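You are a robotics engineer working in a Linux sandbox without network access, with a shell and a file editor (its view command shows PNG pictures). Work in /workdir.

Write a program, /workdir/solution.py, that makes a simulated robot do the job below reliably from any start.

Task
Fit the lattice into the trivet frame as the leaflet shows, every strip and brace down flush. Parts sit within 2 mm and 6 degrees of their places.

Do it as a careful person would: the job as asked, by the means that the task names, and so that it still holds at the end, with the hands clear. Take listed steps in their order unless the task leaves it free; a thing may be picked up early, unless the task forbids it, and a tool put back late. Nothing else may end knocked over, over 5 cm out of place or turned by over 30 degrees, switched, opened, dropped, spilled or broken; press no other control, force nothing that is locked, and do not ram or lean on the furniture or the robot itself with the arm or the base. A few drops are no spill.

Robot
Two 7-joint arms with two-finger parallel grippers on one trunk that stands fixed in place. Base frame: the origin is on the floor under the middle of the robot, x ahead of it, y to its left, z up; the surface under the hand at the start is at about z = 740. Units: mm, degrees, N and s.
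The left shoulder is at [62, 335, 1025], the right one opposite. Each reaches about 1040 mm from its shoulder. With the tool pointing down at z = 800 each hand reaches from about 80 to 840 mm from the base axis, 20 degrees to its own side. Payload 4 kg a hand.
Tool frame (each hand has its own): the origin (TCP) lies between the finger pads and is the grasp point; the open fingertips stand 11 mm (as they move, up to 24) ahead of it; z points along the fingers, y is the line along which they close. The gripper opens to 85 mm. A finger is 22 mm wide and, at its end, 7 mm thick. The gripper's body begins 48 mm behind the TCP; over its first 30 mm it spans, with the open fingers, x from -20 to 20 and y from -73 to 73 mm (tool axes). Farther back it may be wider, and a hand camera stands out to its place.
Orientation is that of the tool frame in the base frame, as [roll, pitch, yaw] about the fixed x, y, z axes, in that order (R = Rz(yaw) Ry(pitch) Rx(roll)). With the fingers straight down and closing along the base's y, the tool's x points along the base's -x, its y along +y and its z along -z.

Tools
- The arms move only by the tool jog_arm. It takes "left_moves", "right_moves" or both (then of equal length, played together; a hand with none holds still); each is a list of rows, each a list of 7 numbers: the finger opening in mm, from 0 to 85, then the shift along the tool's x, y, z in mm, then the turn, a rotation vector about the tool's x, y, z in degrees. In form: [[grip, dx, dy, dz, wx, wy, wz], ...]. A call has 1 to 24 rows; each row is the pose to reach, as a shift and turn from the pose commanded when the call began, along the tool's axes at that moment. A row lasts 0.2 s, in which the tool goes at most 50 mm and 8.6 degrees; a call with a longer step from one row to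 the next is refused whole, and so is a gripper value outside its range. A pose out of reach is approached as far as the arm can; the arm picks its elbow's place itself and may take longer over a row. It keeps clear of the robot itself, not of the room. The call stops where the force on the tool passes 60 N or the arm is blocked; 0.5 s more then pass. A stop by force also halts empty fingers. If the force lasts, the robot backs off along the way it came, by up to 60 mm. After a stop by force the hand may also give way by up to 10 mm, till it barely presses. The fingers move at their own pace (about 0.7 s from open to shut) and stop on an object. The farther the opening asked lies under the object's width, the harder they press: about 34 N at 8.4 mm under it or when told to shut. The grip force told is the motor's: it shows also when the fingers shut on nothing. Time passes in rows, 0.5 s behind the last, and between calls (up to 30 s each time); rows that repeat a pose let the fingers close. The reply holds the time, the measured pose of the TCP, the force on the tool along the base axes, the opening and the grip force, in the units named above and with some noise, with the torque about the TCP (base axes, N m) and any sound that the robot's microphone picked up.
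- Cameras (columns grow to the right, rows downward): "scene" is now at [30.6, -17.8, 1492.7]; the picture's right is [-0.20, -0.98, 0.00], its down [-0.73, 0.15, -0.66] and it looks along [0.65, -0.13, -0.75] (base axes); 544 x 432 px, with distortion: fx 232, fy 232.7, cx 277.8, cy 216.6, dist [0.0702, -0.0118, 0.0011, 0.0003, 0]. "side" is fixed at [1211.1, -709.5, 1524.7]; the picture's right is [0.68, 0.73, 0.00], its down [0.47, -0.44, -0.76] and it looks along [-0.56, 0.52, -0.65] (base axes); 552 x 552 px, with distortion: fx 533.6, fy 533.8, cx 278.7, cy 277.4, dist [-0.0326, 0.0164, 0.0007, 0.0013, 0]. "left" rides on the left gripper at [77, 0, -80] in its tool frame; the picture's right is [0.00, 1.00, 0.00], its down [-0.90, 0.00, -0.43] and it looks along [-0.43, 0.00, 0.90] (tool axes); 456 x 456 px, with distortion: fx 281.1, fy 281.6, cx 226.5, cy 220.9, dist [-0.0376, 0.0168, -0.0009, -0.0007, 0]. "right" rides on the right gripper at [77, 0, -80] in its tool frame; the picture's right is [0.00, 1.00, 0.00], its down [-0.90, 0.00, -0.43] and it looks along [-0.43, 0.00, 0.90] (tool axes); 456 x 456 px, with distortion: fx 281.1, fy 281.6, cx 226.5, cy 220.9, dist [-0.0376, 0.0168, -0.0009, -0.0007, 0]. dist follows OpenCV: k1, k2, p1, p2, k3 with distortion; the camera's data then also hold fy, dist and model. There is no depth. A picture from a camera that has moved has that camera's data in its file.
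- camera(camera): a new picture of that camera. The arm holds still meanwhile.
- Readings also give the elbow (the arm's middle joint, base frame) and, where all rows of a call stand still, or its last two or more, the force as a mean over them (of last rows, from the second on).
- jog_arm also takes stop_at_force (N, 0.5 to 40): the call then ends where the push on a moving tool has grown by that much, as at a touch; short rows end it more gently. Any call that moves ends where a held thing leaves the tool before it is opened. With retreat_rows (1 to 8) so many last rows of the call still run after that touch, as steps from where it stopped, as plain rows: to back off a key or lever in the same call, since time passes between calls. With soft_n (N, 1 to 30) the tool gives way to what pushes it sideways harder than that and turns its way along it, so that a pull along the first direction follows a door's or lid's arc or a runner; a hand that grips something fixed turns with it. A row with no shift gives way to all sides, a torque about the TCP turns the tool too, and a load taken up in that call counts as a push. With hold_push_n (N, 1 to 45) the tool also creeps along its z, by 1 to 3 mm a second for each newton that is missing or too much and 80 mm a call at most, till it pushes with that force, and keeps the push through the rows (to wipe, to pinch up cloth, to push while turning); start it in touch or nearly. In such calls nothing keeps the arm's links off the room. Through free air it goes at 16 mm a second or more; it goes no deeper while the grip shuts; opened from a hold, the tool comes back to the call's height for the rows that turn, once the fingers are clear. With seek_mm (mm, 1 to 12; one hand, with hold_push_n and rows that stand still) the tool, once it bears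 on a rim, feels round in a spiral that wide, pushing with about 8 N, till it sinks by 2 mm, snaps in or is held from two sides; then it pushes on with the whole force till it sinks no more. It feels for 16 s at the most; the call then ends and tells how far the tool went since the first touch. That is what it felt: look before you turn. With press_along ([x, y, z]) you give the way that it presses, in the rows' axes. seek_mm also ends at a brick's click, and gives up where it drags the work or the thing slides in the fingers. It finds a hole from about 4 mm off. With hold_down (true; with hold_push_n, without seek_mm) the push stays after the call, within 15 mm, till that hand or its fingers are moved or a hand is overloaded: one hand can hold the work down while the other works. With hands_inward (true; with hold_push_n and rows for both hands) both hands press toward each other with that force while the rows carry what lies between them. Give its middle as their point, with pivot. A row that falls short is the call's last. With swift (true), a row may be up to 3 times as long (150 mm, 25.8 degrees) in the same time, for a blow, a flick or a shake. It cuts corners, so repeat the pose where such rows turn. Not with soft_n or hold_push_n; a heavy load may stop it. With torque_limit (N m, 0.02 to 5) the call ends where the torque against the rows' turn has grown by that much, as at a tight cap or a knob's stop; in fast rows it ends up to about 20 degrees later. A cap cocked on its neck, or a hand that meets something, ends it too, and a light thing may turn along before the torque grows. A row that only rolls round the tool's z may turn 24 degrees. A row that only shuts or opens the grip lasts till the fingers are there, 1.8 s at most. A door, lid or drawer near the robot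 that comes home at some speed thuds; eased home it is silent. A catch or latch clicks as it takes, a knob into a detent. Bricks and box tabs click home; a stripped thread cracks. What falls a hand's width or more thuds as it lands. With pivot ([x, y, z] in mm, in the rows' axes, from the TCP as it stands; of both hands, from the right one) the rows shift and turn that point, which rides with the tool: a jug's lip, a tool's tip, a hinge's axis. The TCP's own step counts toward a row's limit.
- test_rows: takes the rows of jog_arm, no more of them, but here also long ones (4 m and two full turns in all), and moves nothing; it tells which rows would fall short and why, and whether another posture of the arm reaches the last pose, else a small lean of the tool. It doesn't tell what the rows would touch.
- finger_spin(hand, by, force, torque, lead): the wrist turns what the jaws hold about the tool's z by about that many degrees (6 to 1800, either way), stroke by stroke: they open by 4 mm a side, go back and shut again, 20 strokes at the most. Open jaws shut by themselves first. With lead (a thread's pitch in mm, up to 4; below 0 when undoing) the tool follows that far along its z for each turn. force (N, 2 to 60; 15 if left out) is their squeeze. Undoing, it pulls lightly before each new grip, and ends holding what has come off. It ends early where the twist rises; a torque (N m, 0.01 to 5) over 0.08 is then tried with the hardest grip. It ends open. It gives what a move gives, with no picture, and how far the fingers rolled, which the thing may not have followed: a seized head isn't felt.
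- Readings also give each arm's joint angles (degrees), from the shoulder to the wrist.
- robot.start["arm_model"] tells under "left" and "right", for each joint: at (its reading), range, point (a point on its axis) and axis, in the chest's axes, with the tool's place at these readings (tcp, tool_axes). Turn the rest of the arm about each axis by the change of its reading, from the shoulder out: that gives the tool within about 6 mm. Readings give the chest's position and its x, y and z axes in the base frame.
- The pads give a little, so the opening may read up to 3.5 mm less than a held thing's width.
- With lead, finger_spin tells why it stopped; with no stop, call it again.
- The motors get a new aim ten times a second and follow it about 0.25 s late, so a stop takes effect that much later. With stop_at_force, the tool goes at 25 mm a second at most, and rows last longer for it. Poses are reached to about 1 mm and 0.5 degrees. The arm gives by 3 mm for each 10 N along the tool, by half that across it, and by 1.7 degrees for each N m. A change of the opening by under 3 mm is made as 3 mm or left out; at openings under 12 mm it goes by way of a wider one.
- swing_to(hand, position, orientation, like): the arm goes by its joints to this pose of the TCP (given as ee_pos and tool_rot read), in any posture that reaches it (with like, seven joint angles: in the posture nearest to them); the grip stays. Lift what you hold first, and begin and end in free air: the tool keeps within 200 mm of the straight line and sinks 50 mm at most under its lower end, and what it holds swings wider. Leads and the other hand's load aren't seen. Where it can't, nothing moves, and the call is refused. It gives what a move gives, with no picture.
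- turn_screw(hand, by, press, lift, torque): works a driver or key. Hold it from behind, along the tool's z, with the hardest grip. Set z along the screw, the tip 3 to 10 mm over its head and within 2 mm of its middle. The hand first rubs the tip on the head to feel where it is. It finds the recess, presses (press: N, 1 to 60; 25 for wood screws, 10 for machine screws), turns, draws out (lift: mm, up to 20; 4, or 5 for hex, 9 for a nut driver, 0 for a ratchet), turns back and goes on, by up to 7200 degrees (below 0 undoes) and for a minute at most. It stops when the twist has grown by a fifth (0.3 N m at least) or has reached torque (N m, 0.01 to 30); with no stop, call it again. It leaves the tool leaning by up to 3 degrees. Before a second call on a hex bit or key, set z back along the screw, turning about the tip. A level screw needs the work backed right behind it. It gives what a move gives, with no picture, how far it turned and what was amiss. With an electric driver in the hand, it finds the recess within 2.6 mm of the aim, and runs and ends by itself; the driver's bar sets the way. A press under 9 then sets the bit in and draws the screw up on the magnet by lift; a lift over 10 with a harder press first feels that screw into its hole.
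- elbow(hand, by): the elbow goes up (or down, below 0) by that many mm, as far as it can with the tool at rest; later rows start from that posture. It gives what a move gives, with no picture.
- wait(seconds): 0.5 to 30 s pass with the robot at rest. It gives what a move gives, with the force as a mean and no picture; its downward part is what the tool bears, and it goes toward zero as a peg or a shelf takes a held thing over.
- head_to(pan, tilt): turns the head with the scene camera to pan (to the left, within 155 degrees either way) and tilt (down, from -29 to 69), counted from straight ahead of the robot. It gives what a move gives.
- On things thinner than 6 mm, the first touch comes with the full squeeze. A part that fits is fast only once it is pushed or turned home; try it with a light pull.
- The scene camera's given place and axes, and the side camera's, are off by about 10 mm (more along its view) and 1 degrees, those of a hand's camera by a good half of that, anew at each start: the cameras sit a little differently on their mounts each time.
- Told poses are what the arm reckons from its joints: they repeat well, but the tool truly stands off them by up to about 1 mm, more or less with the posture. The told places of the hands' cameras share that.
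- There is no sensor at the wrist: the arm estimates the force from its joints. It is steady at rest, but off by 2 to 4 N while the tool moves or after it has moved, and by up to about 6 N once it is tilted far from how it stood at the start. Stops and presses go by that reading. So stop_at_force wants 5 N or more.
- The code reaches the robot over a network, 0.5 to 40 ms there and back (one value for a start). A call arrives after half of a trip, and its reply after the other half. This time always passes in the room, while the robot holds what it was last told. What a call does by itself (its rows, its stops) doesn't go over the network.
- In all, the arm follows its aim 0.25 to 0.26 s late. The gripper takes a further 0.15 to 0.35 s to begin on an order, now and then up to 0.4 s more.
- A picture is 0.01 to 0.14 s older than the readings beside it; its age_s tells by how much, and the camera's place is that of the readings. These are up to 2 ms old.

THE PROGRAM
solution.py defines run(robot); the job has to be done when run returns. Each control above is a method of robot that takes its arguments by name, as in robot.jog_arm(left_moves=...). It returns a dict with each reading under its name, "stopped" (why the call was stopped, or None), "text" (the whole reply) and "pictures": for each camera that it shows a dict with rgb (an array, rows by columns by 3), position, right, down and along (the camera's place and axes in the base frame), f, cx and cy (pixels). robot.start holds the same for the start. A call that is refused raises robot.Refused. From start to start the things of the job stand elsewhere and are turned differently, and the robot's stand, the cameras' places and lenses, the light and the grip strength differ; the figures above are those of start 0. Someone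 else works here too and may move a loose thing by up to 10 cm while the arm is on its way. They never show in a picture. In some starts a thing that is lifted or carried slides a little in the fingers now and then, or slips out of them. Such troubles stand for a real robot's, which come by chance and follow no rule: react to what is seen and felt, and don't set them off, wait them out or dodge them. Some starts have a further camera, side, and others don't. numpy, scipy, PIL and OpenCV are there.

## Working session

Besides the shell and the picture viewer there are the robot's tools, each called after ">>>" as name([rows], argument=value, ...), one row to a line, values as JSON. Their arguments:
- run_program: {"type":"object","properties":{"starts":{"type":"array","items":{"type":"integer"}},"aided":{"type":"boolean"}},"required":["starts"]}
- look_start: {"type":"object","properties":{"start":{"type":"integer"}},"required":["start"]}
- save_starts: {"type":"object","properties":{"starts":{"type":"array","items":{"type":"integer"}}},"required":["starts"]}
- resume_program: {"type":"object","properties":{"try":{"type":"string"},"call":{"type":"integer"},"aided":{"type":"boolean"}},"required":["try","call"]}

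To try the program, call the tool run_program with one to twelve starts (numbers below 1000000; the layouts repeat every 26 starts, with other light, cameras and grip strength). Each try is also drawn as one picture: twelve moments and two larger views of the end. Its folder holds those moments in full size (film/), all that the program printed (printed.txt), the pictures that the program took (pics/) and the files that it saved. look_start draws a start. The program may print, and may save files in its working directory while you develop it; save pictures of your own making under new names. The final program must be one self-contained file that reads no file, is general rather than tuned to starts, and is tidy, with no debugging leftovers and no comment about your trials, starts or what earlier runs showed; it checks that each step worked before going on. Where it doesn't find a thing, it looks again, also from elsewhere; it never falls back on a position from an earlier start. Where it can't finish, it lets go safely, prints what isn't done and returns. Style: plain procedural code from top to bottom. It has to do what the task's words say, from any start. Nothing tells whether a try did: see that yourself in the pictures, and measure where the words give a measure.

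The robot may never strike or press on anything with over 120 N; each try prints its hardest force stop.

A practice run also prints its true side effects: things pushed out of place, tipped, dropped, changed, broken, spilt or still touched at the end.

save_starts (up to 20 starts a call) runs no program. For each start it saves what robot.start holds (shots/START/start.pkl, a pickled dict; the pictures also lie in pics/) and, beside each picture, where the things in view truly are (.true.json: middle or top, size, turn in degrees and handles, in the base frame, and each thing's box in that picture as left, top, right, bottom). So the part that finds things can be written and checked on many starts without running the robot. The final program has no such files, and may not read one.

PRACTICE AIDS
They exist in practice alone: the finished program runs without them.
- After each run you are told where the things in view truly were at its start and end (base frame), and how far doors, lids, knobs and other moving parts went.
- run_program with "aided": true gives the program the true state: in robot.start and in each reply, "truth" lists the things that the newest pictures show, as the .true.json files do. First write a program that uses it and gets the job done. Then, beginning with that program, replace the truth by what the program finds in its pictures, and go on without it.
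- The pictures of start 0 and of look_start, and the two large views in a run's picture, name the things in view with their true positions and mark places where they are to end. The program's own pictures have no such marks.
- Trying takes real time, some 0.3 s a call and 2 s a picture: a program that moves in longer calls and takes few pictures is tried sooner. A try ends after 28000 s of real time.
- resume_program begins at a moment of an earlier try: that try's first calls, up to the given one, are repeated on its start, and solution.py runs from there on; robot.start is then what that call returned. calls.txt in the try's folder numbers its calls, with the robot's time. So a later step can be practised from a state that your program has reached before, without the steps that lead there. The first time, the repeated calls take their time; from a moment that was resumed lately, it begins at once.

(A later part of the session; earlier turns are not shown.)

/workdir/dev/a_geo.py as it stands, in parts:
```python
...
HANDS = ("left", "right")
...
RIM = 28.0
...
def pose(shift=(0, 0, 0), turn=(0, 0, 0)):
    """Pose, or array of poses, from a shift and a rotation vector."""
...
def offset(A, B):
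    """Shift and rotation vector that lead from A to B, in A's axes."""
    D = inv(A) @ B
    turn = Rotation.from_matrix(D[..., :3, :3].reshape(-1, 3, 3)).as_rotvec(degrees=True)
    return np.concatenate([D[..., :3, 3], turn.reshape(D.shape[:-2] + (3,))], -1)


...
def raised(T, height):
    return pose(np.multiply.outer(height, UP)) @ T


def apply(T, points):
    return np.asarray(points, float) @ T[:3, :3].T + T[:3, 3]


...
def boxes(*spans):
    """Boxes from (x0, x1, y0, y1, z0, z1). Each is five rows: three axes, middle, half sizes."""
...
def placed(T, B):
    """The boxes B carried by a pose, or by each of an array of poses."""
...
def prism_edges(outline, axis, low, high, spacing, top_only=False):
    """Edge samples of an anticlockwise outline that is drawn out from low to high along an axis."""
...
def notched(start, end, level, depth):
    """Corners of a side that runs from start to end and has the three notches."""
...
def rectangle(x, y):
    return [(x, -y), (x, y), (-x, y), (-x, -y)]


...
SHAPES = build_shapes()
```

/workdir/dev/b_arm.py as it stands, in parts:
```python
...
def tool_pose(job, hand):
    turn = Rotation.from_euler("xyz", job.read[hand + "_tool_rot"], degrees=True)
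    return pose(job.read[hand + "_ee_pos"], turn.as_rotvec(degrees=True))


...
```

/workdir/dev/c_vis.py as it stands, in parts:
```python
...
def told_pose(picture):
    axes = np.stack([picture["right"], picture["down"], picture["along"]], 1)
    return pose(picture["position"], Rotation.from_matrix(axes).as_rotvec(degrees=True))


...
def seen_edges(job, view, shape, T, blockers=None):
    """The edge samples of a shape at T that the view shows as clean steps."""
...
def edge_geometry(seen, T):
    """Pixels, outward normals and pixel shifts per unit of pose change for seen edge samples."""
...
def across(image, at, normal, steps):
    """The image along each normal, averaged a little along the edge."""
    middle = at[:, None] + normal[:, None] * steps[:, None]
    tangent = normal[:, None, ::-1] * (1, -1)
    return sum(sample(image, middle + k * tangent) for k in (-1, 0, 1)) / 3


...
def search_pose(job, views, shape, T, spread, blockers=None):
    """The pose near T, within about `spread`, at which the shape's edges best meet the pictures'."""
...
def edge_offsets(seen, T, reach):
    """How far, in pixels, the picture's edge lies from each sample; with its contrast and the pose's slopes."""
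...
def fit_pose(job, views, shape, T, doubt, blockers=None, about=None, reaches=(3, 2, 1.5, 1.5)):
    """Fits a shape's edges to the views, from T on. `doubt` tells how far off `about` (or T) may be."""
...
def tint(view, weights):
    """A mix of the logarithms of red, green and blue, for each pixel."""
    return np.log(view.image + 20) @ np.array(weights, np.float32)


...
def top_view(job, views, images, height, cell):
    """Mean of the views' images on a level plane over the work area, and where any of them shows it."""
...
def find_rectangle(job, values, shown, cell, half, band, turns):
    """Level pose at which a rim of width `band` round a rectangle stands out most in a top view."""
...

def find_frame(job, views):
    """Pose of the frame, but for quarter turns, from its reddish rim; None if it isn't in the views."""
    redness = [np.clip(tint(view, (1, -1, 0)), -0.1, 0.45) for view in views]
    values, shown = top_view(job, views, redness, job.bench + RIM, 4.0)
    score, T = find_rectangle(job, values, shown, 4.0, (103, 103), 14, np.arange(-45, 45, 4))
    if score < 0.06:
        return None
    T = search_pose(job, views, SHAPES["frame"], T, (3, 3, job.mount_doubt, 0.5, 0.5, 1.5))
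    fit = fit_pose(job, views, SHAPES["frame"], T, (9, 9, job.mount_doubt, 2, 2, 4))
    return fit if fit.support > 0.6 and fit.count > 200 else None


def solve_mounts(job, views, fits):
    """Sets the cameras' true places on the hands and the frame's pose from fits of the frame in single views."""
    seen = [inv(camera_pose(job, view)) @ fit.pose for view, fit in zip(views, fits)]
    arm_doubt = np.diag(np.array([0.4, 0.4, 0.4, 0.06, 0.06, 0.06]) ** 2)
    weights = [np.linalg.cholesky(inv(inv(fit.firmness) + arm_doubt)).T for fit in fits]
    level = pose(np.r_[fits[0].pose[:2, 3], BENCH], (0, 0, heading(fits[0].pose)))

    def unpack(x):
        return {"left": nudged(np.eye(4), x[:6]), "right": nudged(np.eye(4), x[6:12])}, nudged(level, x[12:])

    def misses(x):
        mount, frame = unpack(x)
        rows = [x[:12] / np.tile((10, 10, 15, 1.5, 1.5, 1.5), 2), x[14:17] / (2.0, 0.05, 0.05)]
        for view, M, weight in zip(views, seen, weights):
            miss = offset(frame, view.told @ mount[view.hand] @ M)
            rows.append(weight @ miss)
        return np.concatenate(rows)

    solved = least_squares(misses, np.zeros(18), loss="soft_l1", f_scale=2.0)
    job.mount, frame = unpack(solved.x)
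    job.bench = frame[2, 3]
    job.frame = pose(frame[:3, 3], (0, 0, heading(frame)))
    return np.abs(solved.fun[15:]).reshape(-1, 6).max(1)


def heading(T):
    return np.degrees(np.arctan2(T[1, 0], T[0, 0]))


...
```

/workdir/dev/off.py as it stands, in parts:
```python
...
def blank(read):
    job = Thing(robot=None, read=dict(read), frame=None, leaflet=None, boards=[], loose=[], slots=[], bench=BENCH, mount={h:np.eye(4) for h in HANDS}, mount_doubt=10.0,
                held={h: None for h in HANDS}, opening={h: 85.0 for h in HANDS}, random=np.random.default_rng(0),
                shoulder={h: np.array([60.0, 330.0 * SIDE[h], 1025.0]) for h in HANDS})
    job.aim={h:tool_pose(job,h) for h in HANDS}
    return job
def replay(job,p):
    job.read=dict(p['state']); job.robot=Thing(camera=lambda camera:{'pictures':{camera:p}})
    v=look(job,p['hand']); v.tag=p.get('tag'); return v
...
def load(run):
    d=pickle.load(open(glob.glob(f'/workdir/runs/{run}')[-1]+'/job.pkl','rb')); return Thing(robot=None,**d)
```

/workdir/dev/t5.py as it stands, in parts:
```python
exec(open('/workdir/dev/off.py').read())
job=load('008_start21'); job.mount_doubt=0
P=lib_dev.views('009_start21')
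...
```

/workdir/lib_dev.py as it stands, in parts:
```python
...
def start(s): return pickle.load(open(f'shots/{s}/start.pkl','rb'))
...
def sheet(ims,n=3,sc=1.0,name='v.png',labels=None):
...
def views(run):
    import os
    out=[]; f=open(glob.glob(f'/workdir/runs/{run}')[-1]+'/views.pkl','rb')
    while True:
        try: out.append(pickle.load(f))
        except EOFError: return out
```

>>> resume_program(try="009_start21", call=69)

```text
start 21: the program ran to its end; ended at 259 s after 102 calls; force stops 0; side effects: trivet bearer is still touched; picture: runs/013_start21/film.png
truly, at the start (base frame, mm): trivet frame middle [659.0, -64.0, 754.0], turned 76.0 degrees; bearer strip middle [755.0, -345.0, 760.0], turned 90.0 degrees; cross strip middle [623.0, -345.0, 760.0], turned 90.0 degrees; bearer strip middle [711.0, -345.0, 760.0], turned 90.0 degrees; cross strip middle [579.0, -345.0, 760.0], turned 90.0 degrees; bearer strip middle [667.0, -345.0, 760.0], turned 90.0 degrees; cross strip middle [535.0, -345.0, 760.0], turned 90.0 degrees; cherry brace middle [708.0, 275.0, 760.0], turned 77.0 degrees; cherry brace middle [738.0, 188.0, 760.0], turned -24.0 degrees; cherry brace middle [655.0, 221.0, 760.0], turned -90.0 degrees; cherry brace middle [528.0, 267.0, 742.0], turned 108.0 degrees; cherry brace middle [764.0, 259.0, 760.0], turned 162.0 degrees; cherry brace middle [638.0, 289.0, 749.0], turned -15.0 degrees; cherry brace middle [606.0, 182.0, 760.0], turned 55.0 degrees; cherry brace middle [542.0, 136.0, 742.0], turned -76.0 degrees; trivet leaflet middle [388.0, -69.0, 873.0], turned 91.0 degrees
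truly, at the end (base frame, mm): trivet frame middle [661.0, -66.0, 754.0], turned 76.0 degrees; bearer strip middle [755.0, -345.0, 760.0], turned 90.0 degrees; cross strip middle [623.0, -345.0, 760.0], turned 90.0 degrees; bearer strip middle [711.0, -345.0, 760.0], turned 90.0 degrees; cross strip middle [579.0, -345.0, 760.0], turned 90.0 degrees; bearer strip middle [656.0, -70.0, 789.0], turned -104.0 degrees; cross strip middle [535.0, -345.0, 760.0], turned 90.0 degrees; cherry brace middle [708.0, 275.0, 760.0], turned 77.0 degrees; cherry brace middle [738.0, 188.0, 760.0], turned -24.0 degrees; cherry brace middle [655.0, 221.0, 760.0], turned -90.0 degrees; cherry brace middle [528.0, 267.0, 742.0], turned 108.0 degrees; cherry brace middle [764.0, 259.0, 760.0], turned 162.0 degrees; cherry brace middle [638.0, 289.0, 749.0], turned -15.0 degrees; cherry brace middle [606.0, 182.0, 760.0], turned 55.0 degrees; cherry brace middle [542.0, 136.0, 742.0], turned -76.0 degrees; brace board middle [661.0, 178.0, 748.0], turned 91.0 degrees
```

```bash
cd /workdir; cat runs/013_start21/log.txt | tr -s ' '
```

```text
high 0 ends [-0.75 -1.53 68.37] [-0.74 -0.85 69.95] slip [-1.41 -0.85 0.56] 0.83 frame [-0.45 0.03 0. ] 0.90 F [-0.9, 1.4, 0.9]
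---hover 1 ends [ 0.02 0.03 25.21] [ 0.02 -0.42 24.6 ] slip [-1.46 -0.9 0.75] 0.82 frame [ 0.13 -0.11 0.02] 0.98 F [-1.3, 1.2, 1.9]
offset [0. 0. 0.]
above 2 ends [ 0.61 0.57 20.65] [ 0.62 -0.04 19.39] slip [-1.32 -0.73 0.52] 0.82 frame [ 0.05 -0.1 -0. ] 1.00 F [0.2, 1.7, 0.9]
touch 3 ends [ 0.53 0.34 16.25] [ 0.53 -0.09 15.33] slip [-1.45 -0.88 0.66] 0.83 frame [ 0.07 -0.15 -0.01] 1.00 F [-0.6, 2.0, 1.7]
down11 4 ends [ 0.56 0.26 15.89] [ 0.6 -0.18 12.26] slip [-1.49 -0.96 0.3 ] 0.83 frame [-0.19 0.23 -0.01] 0.99 F [-2.7, -0.2, 5.5]
down4 5 ends [ 0.55 -0.04 15.79] [ 1.21 -0.12 0.02] slip [-1.31 -0.39 -3.87] 0.79 frame [-0.09 0.11 -0.01] 0.97 F [-3.1, -2.4, 6.6]
down-1 6 ends [ 0.2 -0.17 15.7 ] [ 0.89 -0.13 -0.29] slip [-1.57 -0.1 -8.29] 0.87 frame [ 0.04 -0.22 0.01] 0.99 F [-6.7, -2.0, 13.6]
x1 7 ends [ 0.18 -0.13 15.86] [ 0.87 -0.1 -0.13] slip [ -1.64 0.56 -12.73] 0.81 frame [ 0.01 0.13 -0.01] 0.97 F [-5.6, -3.1, 11.7]
x2 8 ends [ 0.22 -0.2 16.22] [ 0.95 -0.06 -0.34] slip [ -1.76 0.92 -17.6 ] 0.84 frame [0.15 0.06 0.05] 1.00 F [-7.6, -4.6, 12.4]
x-1 9 ends [ 0.29 -0.14 16.48] [ 1.04 -0.16 -0.27] slip [ -1.79 1.4 -22.05] 0.83 frame [-0.07 -0.11 0.02] 1.00 F [-4.1, 1.1, 11.3]
x-2 10 ends [ 0.92 -8.81 48.41] [ 1.88 -4.6 30. ] slip [ -1.41 2.23 -24.66] 0.79 frame [-0.91 -2.13 0.4 ] 0.99 F [-2.1, 1.9, 4.0]
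y1 11 ends [ 2.27 -2.86 35.42] [ 2.74 -0.98 22.24] slip [ -1.42 2.23 -24.68] 0.82 frame [0.35 0.45 0.04] 0.98 F [-0.9, 3.8, 1.7]
y2 12 ends [-0.25 -2.36 31.8 ] [ 0.19 0.21 19.31] slip [ -1.37 2.23 -24.5 ] 0.83 frame [-0.37 -0.41 -0.02] 0.99 F [-0.9, 0.9, 2.2]
y-1 13 ends [-0.94 -4.21 32.04] [-0.5 -1.92 19.47] slip [ -1.4 2.18 -24.48] 0.82 frame [-0.06 -0.08 -0.06] 1.00 F [-1.8, 2.0, 0.9]
y-2 14 ends [-0.84 -6.58 33.41] [-0.37 -4.35 20.29] slip [ -1.49 2.05 -24.45] 0.82 frame [ 0.2 -0.01 -0.01] 0.99 F [0.0, 2.8, 1.5]
---hover 15 ends [-2.62 -4.88 54.48] [-2.19 -4.16 41.74] slip [ -1.41 2.24 -24.41] 0.82 frame [-0.21 0.11 0.02] 1.00 F [0.0, 2.0, 2.3]
offset [-0.65 0.54 0.11]
above 16 ends [-3.18 -2.6 47.8 ] [-2.89 -1.83 37.35] slip [ -1.43 2.2 -24.38] 0.81 frame [-0.12 -0.02 -0.01] 1.00 F [0.9, 1.9, 1.7]
touch 17 ends [-3.08 -2.61 44.5 ] [-2.76 -1.85 33.68] slip [ -1.44 2.23 -24.36] 0.76 frame [ 0.37 -0.11 -0. ] 1.00 F [-0.5, 2.1, 2.3]
wiggled 18 ends [-3.29 -2.83 43.29] [-3. -1.96 32.91] slip [ -1.46 2.25 -24.32] 0.78 frame [-0.09 0.04 0.08] 1.00 F [-1.2, 2.3, 1.1]
wiggled 19 ends [-3.47 -3.45 43.19] [-3.17 -2.56 32.65] slip [ -1.44 2.22 -24.37] 0.80 frame [-0.05 0.04 -0.02] 1.00 F [-0.2, 1.4, 1.2]
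wiggled 20 ends [-3.23 -3.68 42.87] [-2.92 -2.88 32.24] slip [ -1.44 2.24 -24.36] 0.81 frame [0.05 0.07 0. ] 1.00 F [0.4, 0.8, 4.1]
---hover 21 ends [-3.34 -2.95 53.5 ] [-3.04 -2.26 42.92] slip [ -1.45 2.25 -24.34] 0.79 frame [-0.02 -0.03 -0.02] 0.99 F [0.0, 1.2, 2.6]
offset [-0.27 0.35 0.09]
above 22 ends [-3.52 -1.94 46.79] [-3.24 -0.7 36.76] slip [ -1.48 2.19 -24.34] 0.84 frame [-0.1 0.22 0.02] 1.00 F [0.0, 2.3, 1.6]
touch 23 ends [-3.63 -1.65 42.93] [-3.35 -0.48 32.65] slip [ -1.46 2.21 -24.35] 0.84 frame [ 0.23 -0.1 0.01] 1.00 F [-0.3, 1.1, 3.1]
wiggled 24 ends [-3.21 -1.91 42.56] [-2.93 -0.77 32.31] slip [ -1.45 2.2 -24.37] 0.84 frame [-0.06 0.05 -0.01] 1.00 F [0.0, 2.7, 1.7]
wiggled 25 ends [-2.8 -0.75 43.09] [-2.5 0.15 32.57] slip [ -1.43 2.21 -24.39] 0.84 frame [-0.17 -0.18 -0. ] 1.00 F [-1.4, 2.5, 2.5]
wiggled 26 ends [-2.92 -0.93 41.38] [-2.64 0.11 31.21] slip [ -1.45 2.22 -24.36] 0.85 frame [ 0.25 0.16 -0.01] 1.00 F [0.9, 2.7, 4.3]
---hover 27 ends [-3.62 -1.9 52.48] [-3.34 -0.82 42.29] slip [ -1.48 2.22 -24.34] 0.83 frame [-0.02 -0.17 0.01] 0.99 F [0.0, -0.3, 4.0]
offset [0.15 0.02 0.14]
above 28 ends [-3.51 0.66 42.29] [-3.37 0.67 34.9 ] slip [ -1.44 2.24 -24.35] 0.85 frame [-0.15 0.04 0.05] 1.00 F [-0.2, 1.7, 2.8]
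touch 29 ends [-3.46 0.76 38.52] [-3.3 0.75 30.98] slip [ -1.44 2.25 -24.36] 0.85 frame [ 0.02 0.26 -0.03] 1.00 F [0.5, 2.0, 2.3]
wiggled 30 ends [-3.28 0.8 38.56] [-3.13 0.78 30.98] slip [ -1.43 2.25 -24.37] 0.83 frame [ 0.06 -0.03 -0.02] 1.00 F [0.8, 1.3, 0.5]
wiggled 31 ends [-3.33 0.54 38.22] [-3.18 0.64 30.76] slip [ -1.44 2.24 -24.37] 0.83 frame [-0.08 0.07 0.03] 1.00 F [-1.1, 1.3, 1.8]
wiggled 32 ends [-3.71 0.35 37.27] [-3.56 0.4 29.9 ] slip [ -1.45 2.24 -24.35] 0.83 frame [ 0.09 0.09 -0.02] 1.00 F [0.5, 2.6, -1.1]
---hover 33 ends [-4.25 1.45 47.75] [-4.11 1.47 40.52] slip [ -1.46 2.23 -24.34] 0.85 frame [ 0.09 -0.13 0.01] 1.00 F [0.1, 1.4, 1.8]
offset [-0.37 -0.1 -0.12]
above 34 ends [-3.81 2.2 38.66] [-3.68 2.3 31.86] slip [ -1.4 2.28 -24.38] 0.82 frame [-0.05 -0.33 0. ] 1.00 F [-0.2, 2.5, 2.6]
touch 35 ends [-3.97 2.63 35.41] [-3.84 2.7 28.67] slip [ -1.45 2.25 -24.34] 0.85 frame [-0.16 0.35 -0.01] 1.00 F [1.1, 1.9, 3.1]
wiggled 36 ends [-3.96 1.97 32.96] [-3.87 2.11 27.3 ] slip [ -0.83 0.28 -24.24] 0.83 frame [-0.04 -0.23 -0.03] 1.00 F [-0.9, 1.1, 2.6]
wiggled 37 ends [-3.99 2.01 31.68] [-3.91 2.29 26.08] slip [ -0.8 0.3 -24.25] 0.82 frame [-0.01 0.09 0.05] 1.00 F [-1.0, 0.5, 1.9]
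wiggled 38 ends [-4.01 1.52 31.6 ] [-3.92 1.7 25.92] slip [ -0.82 0.29 -24.25] 0.83 frame [ 0.04 0. -0.02] 1.00 F [0.4, 1.2, 1.2]
---hover 39 ends [-4.69 2.34 44.03] [-4.61 2.55 38.39] slip [ -0.83 0.27 -24.24] 0.80 frame [ 0.11 -0.17 0.01] 0.99 F [1.0, 1.7, 3.4]
offset [ 0.3 0.02 -0.07]
above 40 ends [-4.02 2.45 38.67] [-3.94 2.79 33.03] slip [ -0.81 0.3 -24.25] 0.79 frame [ 0.04 -0.02 0.01] 1.00 F [-0.1, 0.9, 2.4]
touch 41 ends [-4.19 3.16 34.33] [-4.11 3.57 28.86] slip [ -0.82 0.29 -24.24] 0.81 frame [-0.2 0.04 0.03] 1.00 F [-0.2, 2.7, 2.7]
wiggled 42 ends [-4.13 4.16 34.28] [-4.06 2.83 29.09] slip [ -0.81 0.32 -24.25] 0.78 frame [ 0.07 0.26 -0.07] 1.00 F [-2.1, 2.4, 4.1]
wiggled 43 ends [-3.67 3.23 34.06] [-3.58 2.43 28.5 ] slip [ -0.81 0.32 -24.26] 0.81 frame [-0.28 -0.1 0.04] 1.00 F [-0.3, 0.2, 2.3]
wiggled 44 ends [-4. 3.24 32.67] [-3.92 2.37 27.21] slip [ -0.82 0.31 -24.25] 0.83 frame [ 0.29 -0. -0.01] 1.00 F [-0.5, 0.7, 1.4]
---hover 45 ends [-4.7 3.38 43.91] [-4.62 2.4 38.43] slip [ -0.84 0.27 -24.23] 0.80 frame [-0.02 -0.08 -0.01] 1.00 F [0.8, 1.0, 2.0]
offset [-0.39 -0.15 0. ]
above 46 ends [-5.02 3.75 37.65] [-4.96 2.98 32.74] slip [ -0.82 0.31 -24.25] 0.82 frame [-0.07 0.1 0.02] 1.00 F [-0.5, 2.0, 2.0]
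touch 47 ends [-4.94 4.02 33.87] [-4.88 3.35 28.98] slip [ -0.82 0.3 -24.25] 0.82 frame [ 0.27 -0.1 0. ] 1.00 F [-1.0, 3.2, 0.0]
wiggled 48 ends [-4.68 3.96 34.35] [-4.61 3.38 29.49] slip [ -0.83 0.29 -24.25] 0.81 frame [-0.07 -0. 0.01] 1.00 F [-1.5, 2.4, 0.7]
wiggled 49 ends [-4.47 3.53 33.04] [-4.41 2.84 28.12] slip [ -0.78 0.35 -24.25] 0.81 frame [-0.43 0.01 0.01] 1.00 F [1.2, 3.3, 2.3]
wiggled 50 ends [-4.92 3.33 32.43] [-4.85 2.61 27.54] slip [ -0.82 0.3 -24.24] 0.81 frame [ 0.13 0.01 -0.03] 1.00 F [-0.3, 2.0, 2.6]
```

```bash
cd /workdir; cat > dev/t6.py <<'E'
exec(open('/workdir/dev/off.py').read())
job=load('008_start21'); job.mount_doubt=0
st=lib_dev.start(21); j=blank(st); job.eye={h:inv(tool_pose(j,h))@told_pose(st['pictures'][h]) for h in HANDS}
P=lib_dev.views('009_start21'); Q=lib_dev.views('008_start21')
V=[replay(job,p) for p in Q[20:24]+P[0:4]]
for kind,x in (('bearer',711),('bearer',755),('cross',623),('cross',579)):
    T=pose((x,-345,760),(0,0,90)); sh=SHAPES[kind]
    B=np.vstack([placed(pose((xx,-345,760),(0,0,90)),boxes((-94,94,-3.5,3.5,-9,9))) for xx in (535,579,623,667,711,755) if xx!=x]+[placed(pose((xx,-345+s*65,760),(0,0,90)),boxes((-13,13,-9,9,-9,-2.5))) for xx in (535,579,623,667,711,755) for s in (-1,1)])
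    f=fit_pose(job,V,sh,T,(3,3,3,.1,1,1),B); print(kind,offset(T,f.pose),f.support)
    acc={}
    for i,v in enumerate(V):
        g=fit_pose(job,[v],sh,f.pose,(.5,.5,.05,.01,.01,.2),B)
        s=seen_edges(job,v,sh,g.pose,B)
        if len(s.points)<10: continue
        miss,con,slope=edge_offsets(s,g.pose,1.5); k=norm(slope[:,:3],axis=1)
        for p,a,m,c,kk,o,w in zip(s.points,s.along,miss,con,k,s.outline,s.weight):
            if c<8 or w<1: continue
            ax='xyz'[np.argmax(np.abs(a))]
            key=(ax,('z%.0f'%p[2]) if ax!='z' else '', ('' if ax=='x' else 'end' if abs(p[0])>91 else 'sh' if abs(p[0])>80 else 'notch'),'out' if o else 'in','near' if i>4 else 'far')
            acc.setdefault(key,[]).append((m,m/kk))
    for k,v in sorted(acc.items()):
        if len(v)>5: print('  ',k,len(v),np.median(v,0))
E
python3 dev/t6.py | tr -d "'" | tr -s ' ' | head -70
```

```text
bearer [ 0.41 -0.23 -0.63 -0.02 -0.34 0.03] 0.8182298546895641
 (x, z-9, , out, far) 37 [-0.12 -0.07]
 (x, z-9, , out, near) 89 [-0.27 -0.14]
 (x, z0, , in, far) 8 [0.1 0.06]
 (x, z0, , in, near) 28 [0.26 0.12]
 (x, z0, , out, far) 18 [-0.12 -0.08]
 (x, z0, , out, near) 12 [-0.32 -0.16]
 (x, z9, , in, far) 36 [-0.06 -0.03]
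 (x, z9, , in, near) 103 [-0.08 -0.03]
 (x, z9, , out, far) 136 [-0.13 -0.1 ]
 (x, z9, , out, near) 103 [-0.66 -0.21]
 (y, z9, end, out, far) 12 [0.21 0.17]
 (y, z9, notch, in, far) 20 [-0.2 -0.16]
 (y, z9, notch, in, near) 24 [-0.88 -0.34]
 (y, z9, notch, out, far) 32 [-0.1 -0.07]
 (y, z9, notch, out, near) 28 [0.02 0.01]
 (z, , end, out, far) 12 [-0.13 -0.06]
 (z, , end, out, near) 27 [0.03 0.01]
 (z, , notch, in, far) 6 [-0.43 -0.26]
 (z, , notch, in, near) 36 [-0.15 -0.07]
 (z, , notch, out, far) 41 [-0.02 -0.02]
 (z, , notch, out, near) 58 [-0.09 -0.03]
bearer [ 0.23 -0.08 -0.26 -0.03 -0.21 -0.03] 0.8663725998962117
 (x, z-9, , out, far) 83 [-0.24 -0.15]
 (x, z-9, , out, near) 101 [-0.89 -0.36]
 (x, z0, , in, far) 12 [0.24 0.12]
 (x, z0, , in, near) 24 [0.27 0.12]
 (x, z0, , out, far) 18 [-0.13 -0.09]
 (x, z0, , out, near) 8 [-0.31 -0.13]
 (x, z9, , in, far) 44 [-0.07 -0.04]
 (x, z9, , in, near) 81 [-0.06 -0.03]
 (x, z9, , out, far) 139 [-0.15 -0.09]
 (x, z9, , out, near) 76 [-0.19 -0.1 ]
 (y, z9, end, out, far) 12 [-0.07 -0.04]
 (y, z9, notch, in, far) 24 [-0.06 -0.04]
 (y, z9, notch, in, near) 20 [-0.16 -0.1 ]
 (y, z9, notch, out, far) 36 [-0.08 -0.05]
 (y, z9, notch, out, near) 24 [-0.07 -0.04]
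 (z, , end, out, far) 12 [-0.38 -0.17]
 (z, , end, out, near) 12 [-0.36 -0.17]
 (z, , notch, in, far) 12 [-0.21 -0.14]
 (z, , notch, in, near) 30 [-0.24 -0.09]
 (z, , notch, out, far) 70 [-0.42 -0.27]
 (z, , notch, out, near) 60 [-0.56 -0.28]
cross [ 0.07 -0.2 -0.18 0.02 -0.09 -0.07] 0.8599820948970457
 (x, z-9, , out, far) 145 [-0.27 -0.21]
 (x, z-9, , out, near) 58 [-0.52 -0.27]
 (x, z0, , out, far) 65 [-0.51 -0.37]
 (x, z0, , out, near) 31 [-0.83 -0.39]
 (x, z9, , in, far) 247 [-0.04 -0.03]
 (x, z9, , in, near) 113 [-0.09 -0.04]
 (x, z9, , out, far) 244 [-0.24 -0.17]
 (x, z9, , out, near) 118 [-0.51 -0.19]
 (y, z-9, notch, out, far) 17 [-0.17 -0.13]
 (y, z-9, notch, out, near) 9 [-1.32 -0.59]
 (y, z9, end, out, far) 20 [-0.08 -0.06]
 (z, , end, out, far) 30 [-0.12 -0.09]
 (z, , notch, in, far) 10 [0.07 0.04]
 (z, , notch, in, near) 25 [-0.23 -0.09]
 (z, , notch, out, far) 66 [-0.18 -0.15]
 (z, , notch, out, near) 37 [-0.13 -0.07]
 (z, , sh, out, far) 30 [-0.47 -0.37]
 (z, , sh, out, near) 17 [0.6 0.29]
cross [ 0.21 -0.15 -0.18 0.02 -0.02 -0.04] 0.8636886944508404
 (x, z-9, , out, far) 99 [-0.28 -0.24]
 (x, z-9, , out, near) 73 [-0.42 -0.22]
 (x, z0, , out, far) 54 [-0.69 -0.46]
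 (x, z0, , out, near) 19 [-0.82 -0.43]
 (x, z9, , in, far) 159 [-0.06 -0.04]
 (x, z9, , in, near) 80 [-0.06 -0.02]
```

```bash
cd /workdir; python3 - <<'E'
import lib_dev as L, cv2, numpy as np
P=L.views('009_start21')
def z(p,x0,y0,w=70,h=90,s=7): return cv2.resize(cv2.LUT(p['rgb'][y0:y0+h,x0:x0+w],(255*(np.arange(256)/255)**.8).astype(np.uint8)),None,fx=s,fy=s,interpolation=cv2.INTER_LANCZOS4)
L.sheet([z(P[1],345,0),z(P[1],55,0),z(P[1],70,140),z(P[1],320,120),z(P[3],385,30),z(P[3],30,30),z(P[7],55,5),z(P[7],0,140)],4,.9,'v.png')
E
```

```text
(no output)
```

View /workdir/v.png

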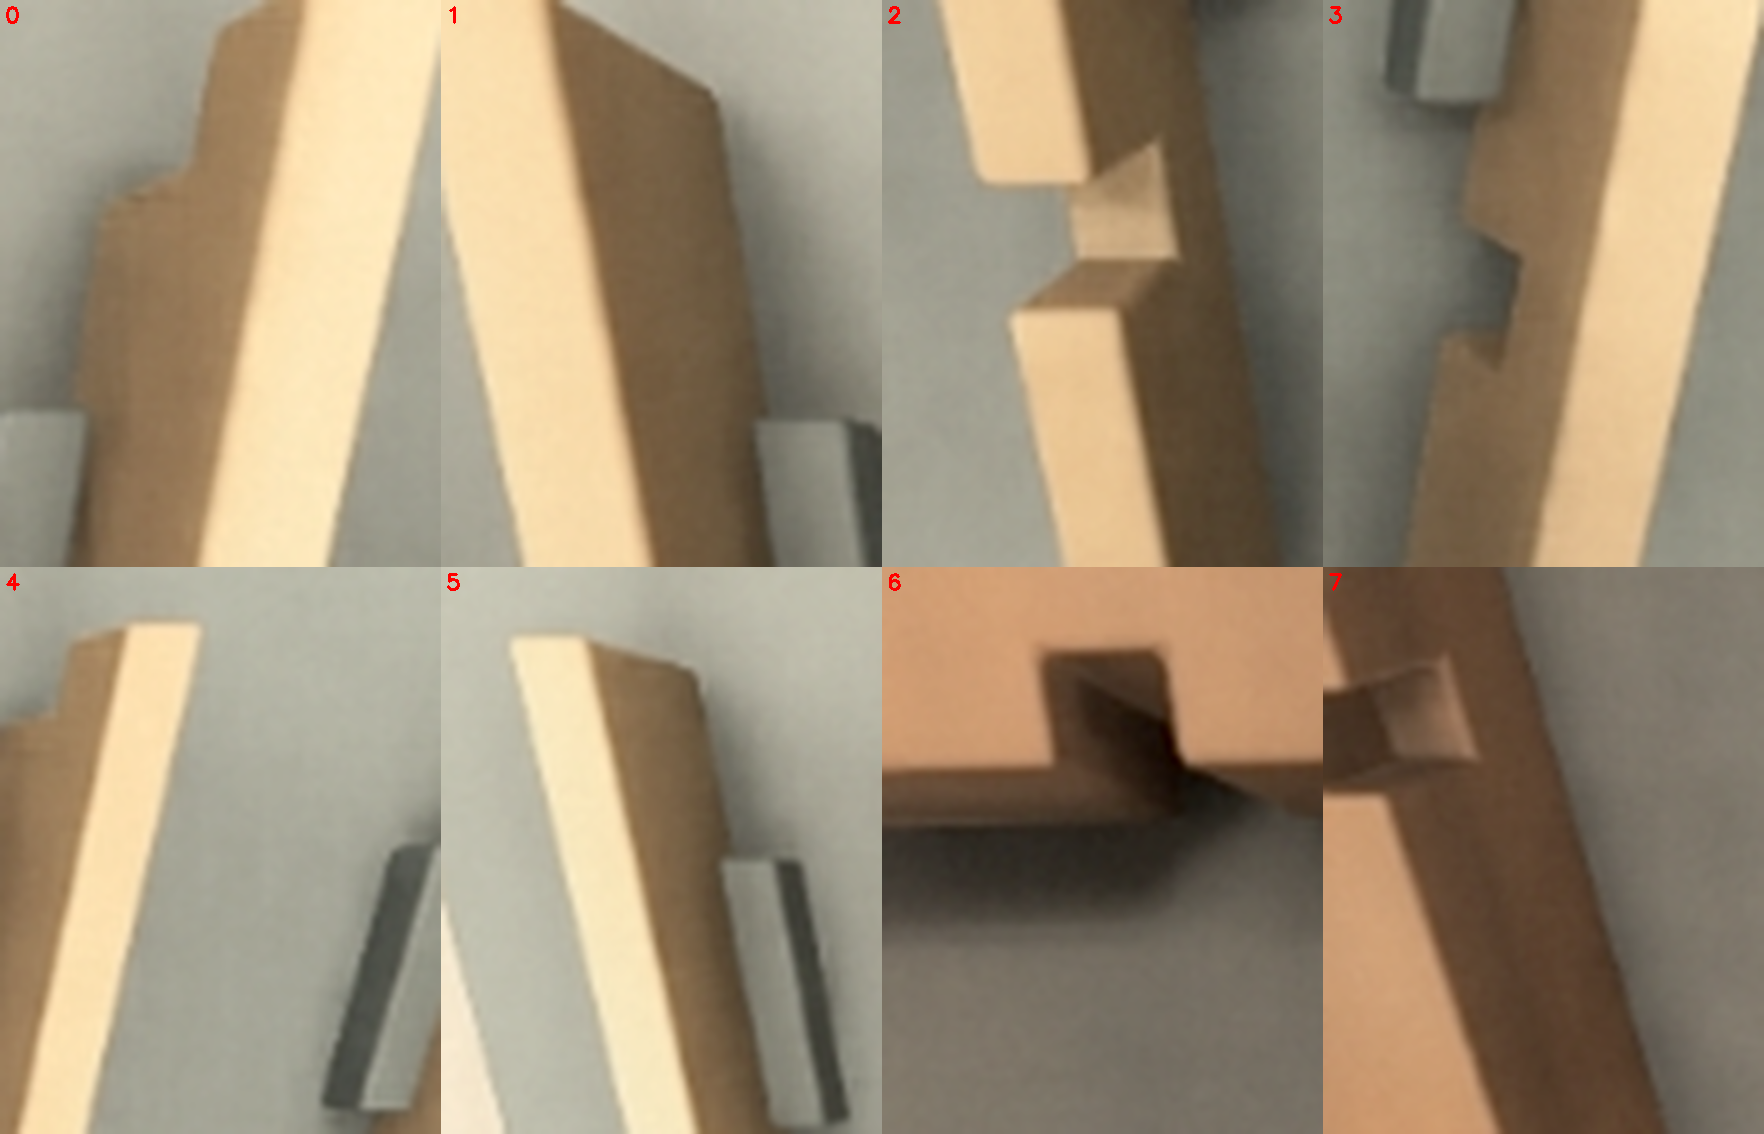

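```bash
cd /workdir; cat > dev/dims.py <<'E'
def shape_of(kind,d):
    global NOTCH
    old=NOTCH; NOTCH=d.get('notch',6.4)
    if kind=='bearer':
        e,t,h=d['end'],d['thick'],d['high']
        o=[(-e,-h),(e,-h)]+notched(e,-e,h,-d['depth']); E=prism_edges([(z,x) for x,z in o[::-1]],1,-t,t,3.0)
    elif kind=='cross':
        e,t,h,s=d['end'],d['thick'],d['high'],d['shoulder']
        o=notched(-s,s,-h,d['depth'])+[(s,d['step']),(e,d['step']),(e,h),(-e,h),(-e,d['step']),(-s,d['step'])]; E=prism_edges([(z,x) for x,z in o[::-1]],1,-t,t,3.0)
    elif kind=='brace':
        tip,web,h,q=d['end'],d['thick'],d['high'],d['point']
        E=prism_edges([(tip,0),(tip-q,web),(q-tip,web),(-tip,0),(q-tip,-web),(tip-q,-web)],2,-h,h,2.0)
    else:
        i=d['inner']; wall=notched(i,-i,-i,i-d['pocket'])[:-1]
        op=[c for q in range(4) for c in apply(pose(turn=(0,0,-90*q)),np.c_[wall,np.zeros(len(wall))])[:,:2]]
        E=np.vstack([prism_edges(rectangle(d['outer'],d['outer']),2,0,RIM,3.0,True),prism_edges(op,2,10,RIM,3.0,True)])
    NOTCH=old
    return {'edges':E,'solid':SHAPES[kind]['solid']}
def fit_dims(job,kind,d,items,prior=(.5,.5,.3,.1,.1,.2)):
    "items: (views,T,blockers)"
    d=dict(d); names=list(d)
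    for it in range(3):
        sh=shape_of(kind,d); D=[]
        for n in names:
            E=shape_of(kind,dict(d,**{n:d[n]+1e-4}))['edges']; D.append((E[:,:3]-sh['edges'][:,:3])/1e-4)
        D=np.stack(D,-1); idx={tuple(np.round(p,5)):i for i,p in enumerate(sh['edges'][:,:3])}
        H=np.eye(len(names)+2)*1e-3; g=np.zeros(len(names)+2)
        for V,T,B in items:
            T=fit_pose(job,V,sh,T,(3,3,3,.5,1,1),B).pose
            for v in V:
                f=fit_pose(job,[v],sh,T,prior,B); s=seen_edges(job,v,sh,f.pose,B)
                if len(s.points)<10: continue
                miss,con,slope=edge_offsets(s,f.pose,1.5)
                at,nrm,_=edge_geometry(s,f.pose); pr=across(v.image,at,nrm,np.array([-2.,2.])).sum(-1); br=np.sign(pr[:,0]-pr[:,1])
                J=np.einsum('ni,nij->nj',slope[:,:3],D[[idx[tuple(np.round(p,5))] for p in s.points]])
                J=np.c_[J,br,s.outline*1.0]; w=(s.weight==1)*(con>8)/(1+(miss/.7)**2)**2
                A=slope.T@(w[:,None]*slope)+np.diag(.1/np.array(prior)**2); C=slope.T@(w[:,None]*J)
                H+=J.T@(w[:,None]*J)-C.T@np.linalg.solve(A,C); g+=J.T@(w*miss)-C.T@np.linalg.solve(A,slope.T@(w*miss)-.1*offset(T,f.pose)/np.array(prior)**2)
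        x=np.linalg.solve(H,g)
        for n,dx in zip(names,x): d[n]+=dx
    print(kind,{k:round(float(v),2) for k,v in d.items()},'bright,outline px',x[-2:],'sd',.3*np.sqrt(np.diag(inv(H))))
    return d
E
cat > dev/t6.py <<'E'
exec(open('/workdir/dev/off.py').read()); exec(open('/workdir/dev/dims.py').read())
job=load('008_start21'); job.mount_doubt=0
st=lib_dev.start(21); j=blank(st); job.eye={h:inv(tool_pose(j,h))@told_pose(st['pictures'][h]) for h in HANDS}
P=lib_dev.views('009_start21'); Q=lib_dev.views('008_start21')
V=[replay(job,p) for p in Q[20:24]+P[0:4]]
def blk(x): return np.vstack([placed(pose((xx,-345,760),(0,0,90)),boxes((-94,94,-3.5,3.5,-9,9))) for xx in (535,579,623,667,711,755) if xx!=x]+[placed(pose((xx,-345+s*65,760),(0,0,90)),boxes((-13,13,-9,9,-9,-2.5))) for xx in (535,579,623,667,711,755) for s in (-1,1)])
fit_dims(job,'bearer',dict(end=93.5,thick=3,high=9,depth=9,notch=6.4),[(V,pose((x,-345,760),(0,0,90)),blk(x)) for x in (711,755)]+[(V[:6],pose((667,-345,760),(0,0,90)),blk(667))])
fit_dims(job,'cross',dict(end=93.5,thick=3,high=9,depth=9,notch=6.4,shoulder=88.7,step=0.),[(V,pose((x,-345,760),(0,0,90)),blk(x)) for x in (535,579,623)])
fit_dims(job,'frame',dict(outer=103,inner=89,pocket=94,notch=6.4),[([replay(job,p) for p in Q[8:16]],job.frame,None)])
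fit_dims(job,'frame',dict(outer=103,inner=89,pocket=94,notch=6.4),[([replay(job,p)],job.frame,placed(replay(job,p).tool,boxes((-100,100,-4,4,10,32)))) for p in P[4:8]],(.5,.5,.1,.03,.03,.2))
V=[replay(job,p) for p in Q[16:20]]
fit_dims(job,'brace',dict(end=28,thick=2.5,high=9,point=2.5),[(V,search_pose(job,V,SHAPES['brace'],pose(c,(0,0,y))@pose(turn=(t,0,0)),(1,1,.5,1,1,1)),None) for c,y,t in (((708,275,760),77,0),((738,188,760),-24,0),((655,221,760),-90,0),((528,267,742.5),108,90),((764,259,760),162,0),((606,182,760),55,0),((542,136,742.5),-76,90))])
E
python3 dev/t6.py
```

```text
bearer {'end': 93.39, 'thick': 2.82, 'high': 8.85, 'depth': 9.4, 'notch': 6.78} bright,outline px [0.05 0.05] sd [0.04 0.01 0.02 0.04 0.02 0.01 0.02]Traceback (most recent call last):
  File "/workdir/dev/t6.py", line 8, in <module>
    fit_dims(job,'cross',dict(end=93.5,thick=3,high=9,depth=9,notch=6.4,shoulder=88.7,step=0.),[(V,pose((x,-345,760),(0,0,90)),blk(x)) for x in (535,579,623)])
    ~~~~~~~~^^^^^^^^^^^^^^^^^^^^^^^^^^^^^^^^^^^^^^^^^^^^^^^^^^^^^^^^^^^^^^^^^^^^^^^^^^^^^^^^^^^^^^^^^^^^^^^^^^^^^^^^^^^^^^^^^^^^^^^^^^^^^^^^^^^^^^^^^^^^^^^^^^^
  File "<string>", line 25, in fit_dims
ValueError: operands could not be broadcast together with shapes (428,3) (432,3) 
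```

```bash
cd /workdir; sed -i 's/step=0\.)/step=0.1)/; s/high=9,depth=9,notch=6.4/high=8.9,depth=9.2,notch=6.4/g; s/end=93.5,thick=3,/end=93.4,thick=2.9,/g; s/outer=103,inner=89,pocket=94/outer=103.01,inner=89.01,pocket=94.03/g; s/end=28,thick=2.5,high=9,/end=28.02,thick=2.5,high=8.9,/' dev/t6.py; python3 dev/t6.py
```

```text
bearer {'end': 93.38, 'thick': 2.82, 'high': 8.85, 'depth': 9.4, 'notch': 6.78} bright,outline px [0.05 0.05] sd [0.04 0.01 0.02 0.04 0.02 0.01 0.02]
cross {'end': 93.4, 'thick': 2.87, 'high': 8.84, 'depth': 9.52, 'notch': 6.66, 'shoulder': 88.36, 'step': 0.62} bright,outline px [ 0.01 -0.02] sd [0.04 0.01 0.02 0.04 0.03 0.04 0.06 0.01 0.02]
frame {'outer': 102.76, 'inner': 89.12, 'pocket': 94.09, 'notch': 6.58} bright,outline px [-0.08  0.15] sd [0.03 0.03 0.03 0.04 0.01 0.03]
frame {'outer': 102.7, 'inner': 89.05, 'pocket': 94.03, 'notch': 6.57} bright,outline px [-0.13  0.12] sd [0.04 0.03 0.03 0.04 0.02 0.05]
brace {'end': 27.16, 'thick': 2.34, 'high': 8.83, 'point': 1.62} bright,outline px [-0.02  0.03] sd [0.1  0.03 0.05 0.14 0.01 0.05]
```

```bash
cd /workdir; python3 - <<'E'
s=open('dev/c_vis.py').read()
old=s[s.index('def find_frame('):s.index('def solve_mounts')]
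new='''def find_frame(job, views):
    """Pose of the frame, but for quarter turns, from its reddish rim; None if it isn't in the views."""
    redness = [np.clip(tint(view, (1, -1, 0)), -0.1, 0.45) for view in views]
    fits = []
    for height in job.mount_doubt * np.array([0.0, -1.4, 1.4]):
        values, shown = top_view(job, views, redness, job.bench + RIM + height, 4.0)
        score, T = find_rectangle(job, values, shown, 4.0, (103, 103), 14, np.arange(-45, 45, 4))
        if score > 0.06:
            doubt = 0.5 + job.mount_doubt / 2
            T = search_pose(job, views, SHAPES["frame"], raised(T, height), (3, 3, doubt, 0.4, 0.4, 1.5))
            fits.append(fit_pose(job, views, SHAPES["frame"], T, (9, 9, 2 * doubt, 2, 2, 4)))
            if fits[-1].support > 0.95 or job.mount_doubt == 0:
                break
    return max([fit for fit in fits if fit.support > 0.7 and fit.count > 200], key=lambda fit: fit.support, default=None)


'''
s=s.replace(old,new); open('dev/c_vis.py','w').write(s)
s=open('dev/off.py').read()
s+='''
def eye_of(start):
    st=lib_dev.start(start) if isinstance(start,int) else start; j=blank(st); return {h:inv(tool_pose(j,h))@told_pose(st['pictures'][h]) for h in HANDS}
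'''
open('dev/off.py','w').write(s)
E
cat > dev/t3.py <<'E'
exec(open('/workdir/dev/off.py').read())
for run,st in (('006_start14',14),('008_start21',21)):
    P=lib_dev.views(run)[:16]; job=blank(P[0]['state']); job.eye=eye_of(st); V=[replay(job,p) for p in P]
    t=time.time(); F=[find_frame(job,[v]) for v in V]; print(time.time()-t)
    for f in F: print(f and (f.pose[:3,3],round(heading(f.pose),1),round(f.support,2),f.count))
    vs=[v for v,f in zip(V[:8],F) if f and f.support>.85]; fs=[f for f in F[:8] if f and f.support>.85]
    print(solve_mounts(job,vs,fs),offset(np.eye(4),job.mount['left']),offset(np.eye(4),job.mount['right']),job.frame[:3,3],heading(job.frame))
E
python3 dev/t3.py | sed 's/np.float64//g; s/array//g'
```

```text
7.36683988571167
(([566.39,   2.31, 741.26]), (-2.2), (1.0), 344)
(([558.39,   5.13, 742.9 ]), (-2.2), (1.0), 441)
(([560.29,  12.51, 739.66]), (-2.1), (1.0), 529)
None
(([567.09,   0.98, 729.99]), (-2.5), (1.0), 359)
(([572.9 ,   7.62, 731.82]), (-2.4), (1.0), 486)
(([564.35,  14.61, 733.3 ]), (-2.5), (0.96), 567)
None
[0.48 0.77 0.63 0.52 0.78 0.8 ] [ 2.25  0.48 -0.3   0.5   0.39  0.02] [ 3.65  1.34 -7.84 -0.18  0.55 -0.27] [563.91   7.38 739.86] -1.9839605171328585
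15.377690553665161
(([671.46, -55.86, 725.64]), (-13.3), (1.0), 290)
None
(([654.51, -69.42, 725.06]), (-13.3), (1.0), 412)
None
(([651.7 , -59.92, 744.23]), (-13.3), (0.97), 566)
(([660.12, -57.98, 745.45]), (-13.3), (1.0), 308)
(([662.74, -65.51, 745.71]), (-13.4), (1.0), 600)
(([653.56, -68.14, 745.72]), (-13.3), (1.0), 495)
(([663.29, -77.77, 729.78]), (-13.3), (0.99), 565)
(([653.52, -66.76, 723.12]), (-13.3), (1.0), 525)
(([659.06, -57.89, 722.79]), (-13.3), (1.0), 532)
(([673.22, -63.36, 728.63]), (-13.4), (1.0), 572)
(([657.46, -71.33, 743.7 ]), (-13.5), (0.98), 499)
(([663.26, -65.05, 746.68]), (-13.3), (1.0), 489)
(([659.36, -60.01, 747.01]), (-13.3), (1.0), 483)
(([651.7 , -63.6 , 743.78]), (-13.5), (0.99), 504)
[0.37 0.25 0.83 0.58 1.24 0.41] [ -1.47  -4.26 -17.75  -0.2   -0.32   0.75] [-1.79  3.21  7.56  0.06 -0.01  0.87] [659.26 -63.9  739.87] -14.124896655278356
```

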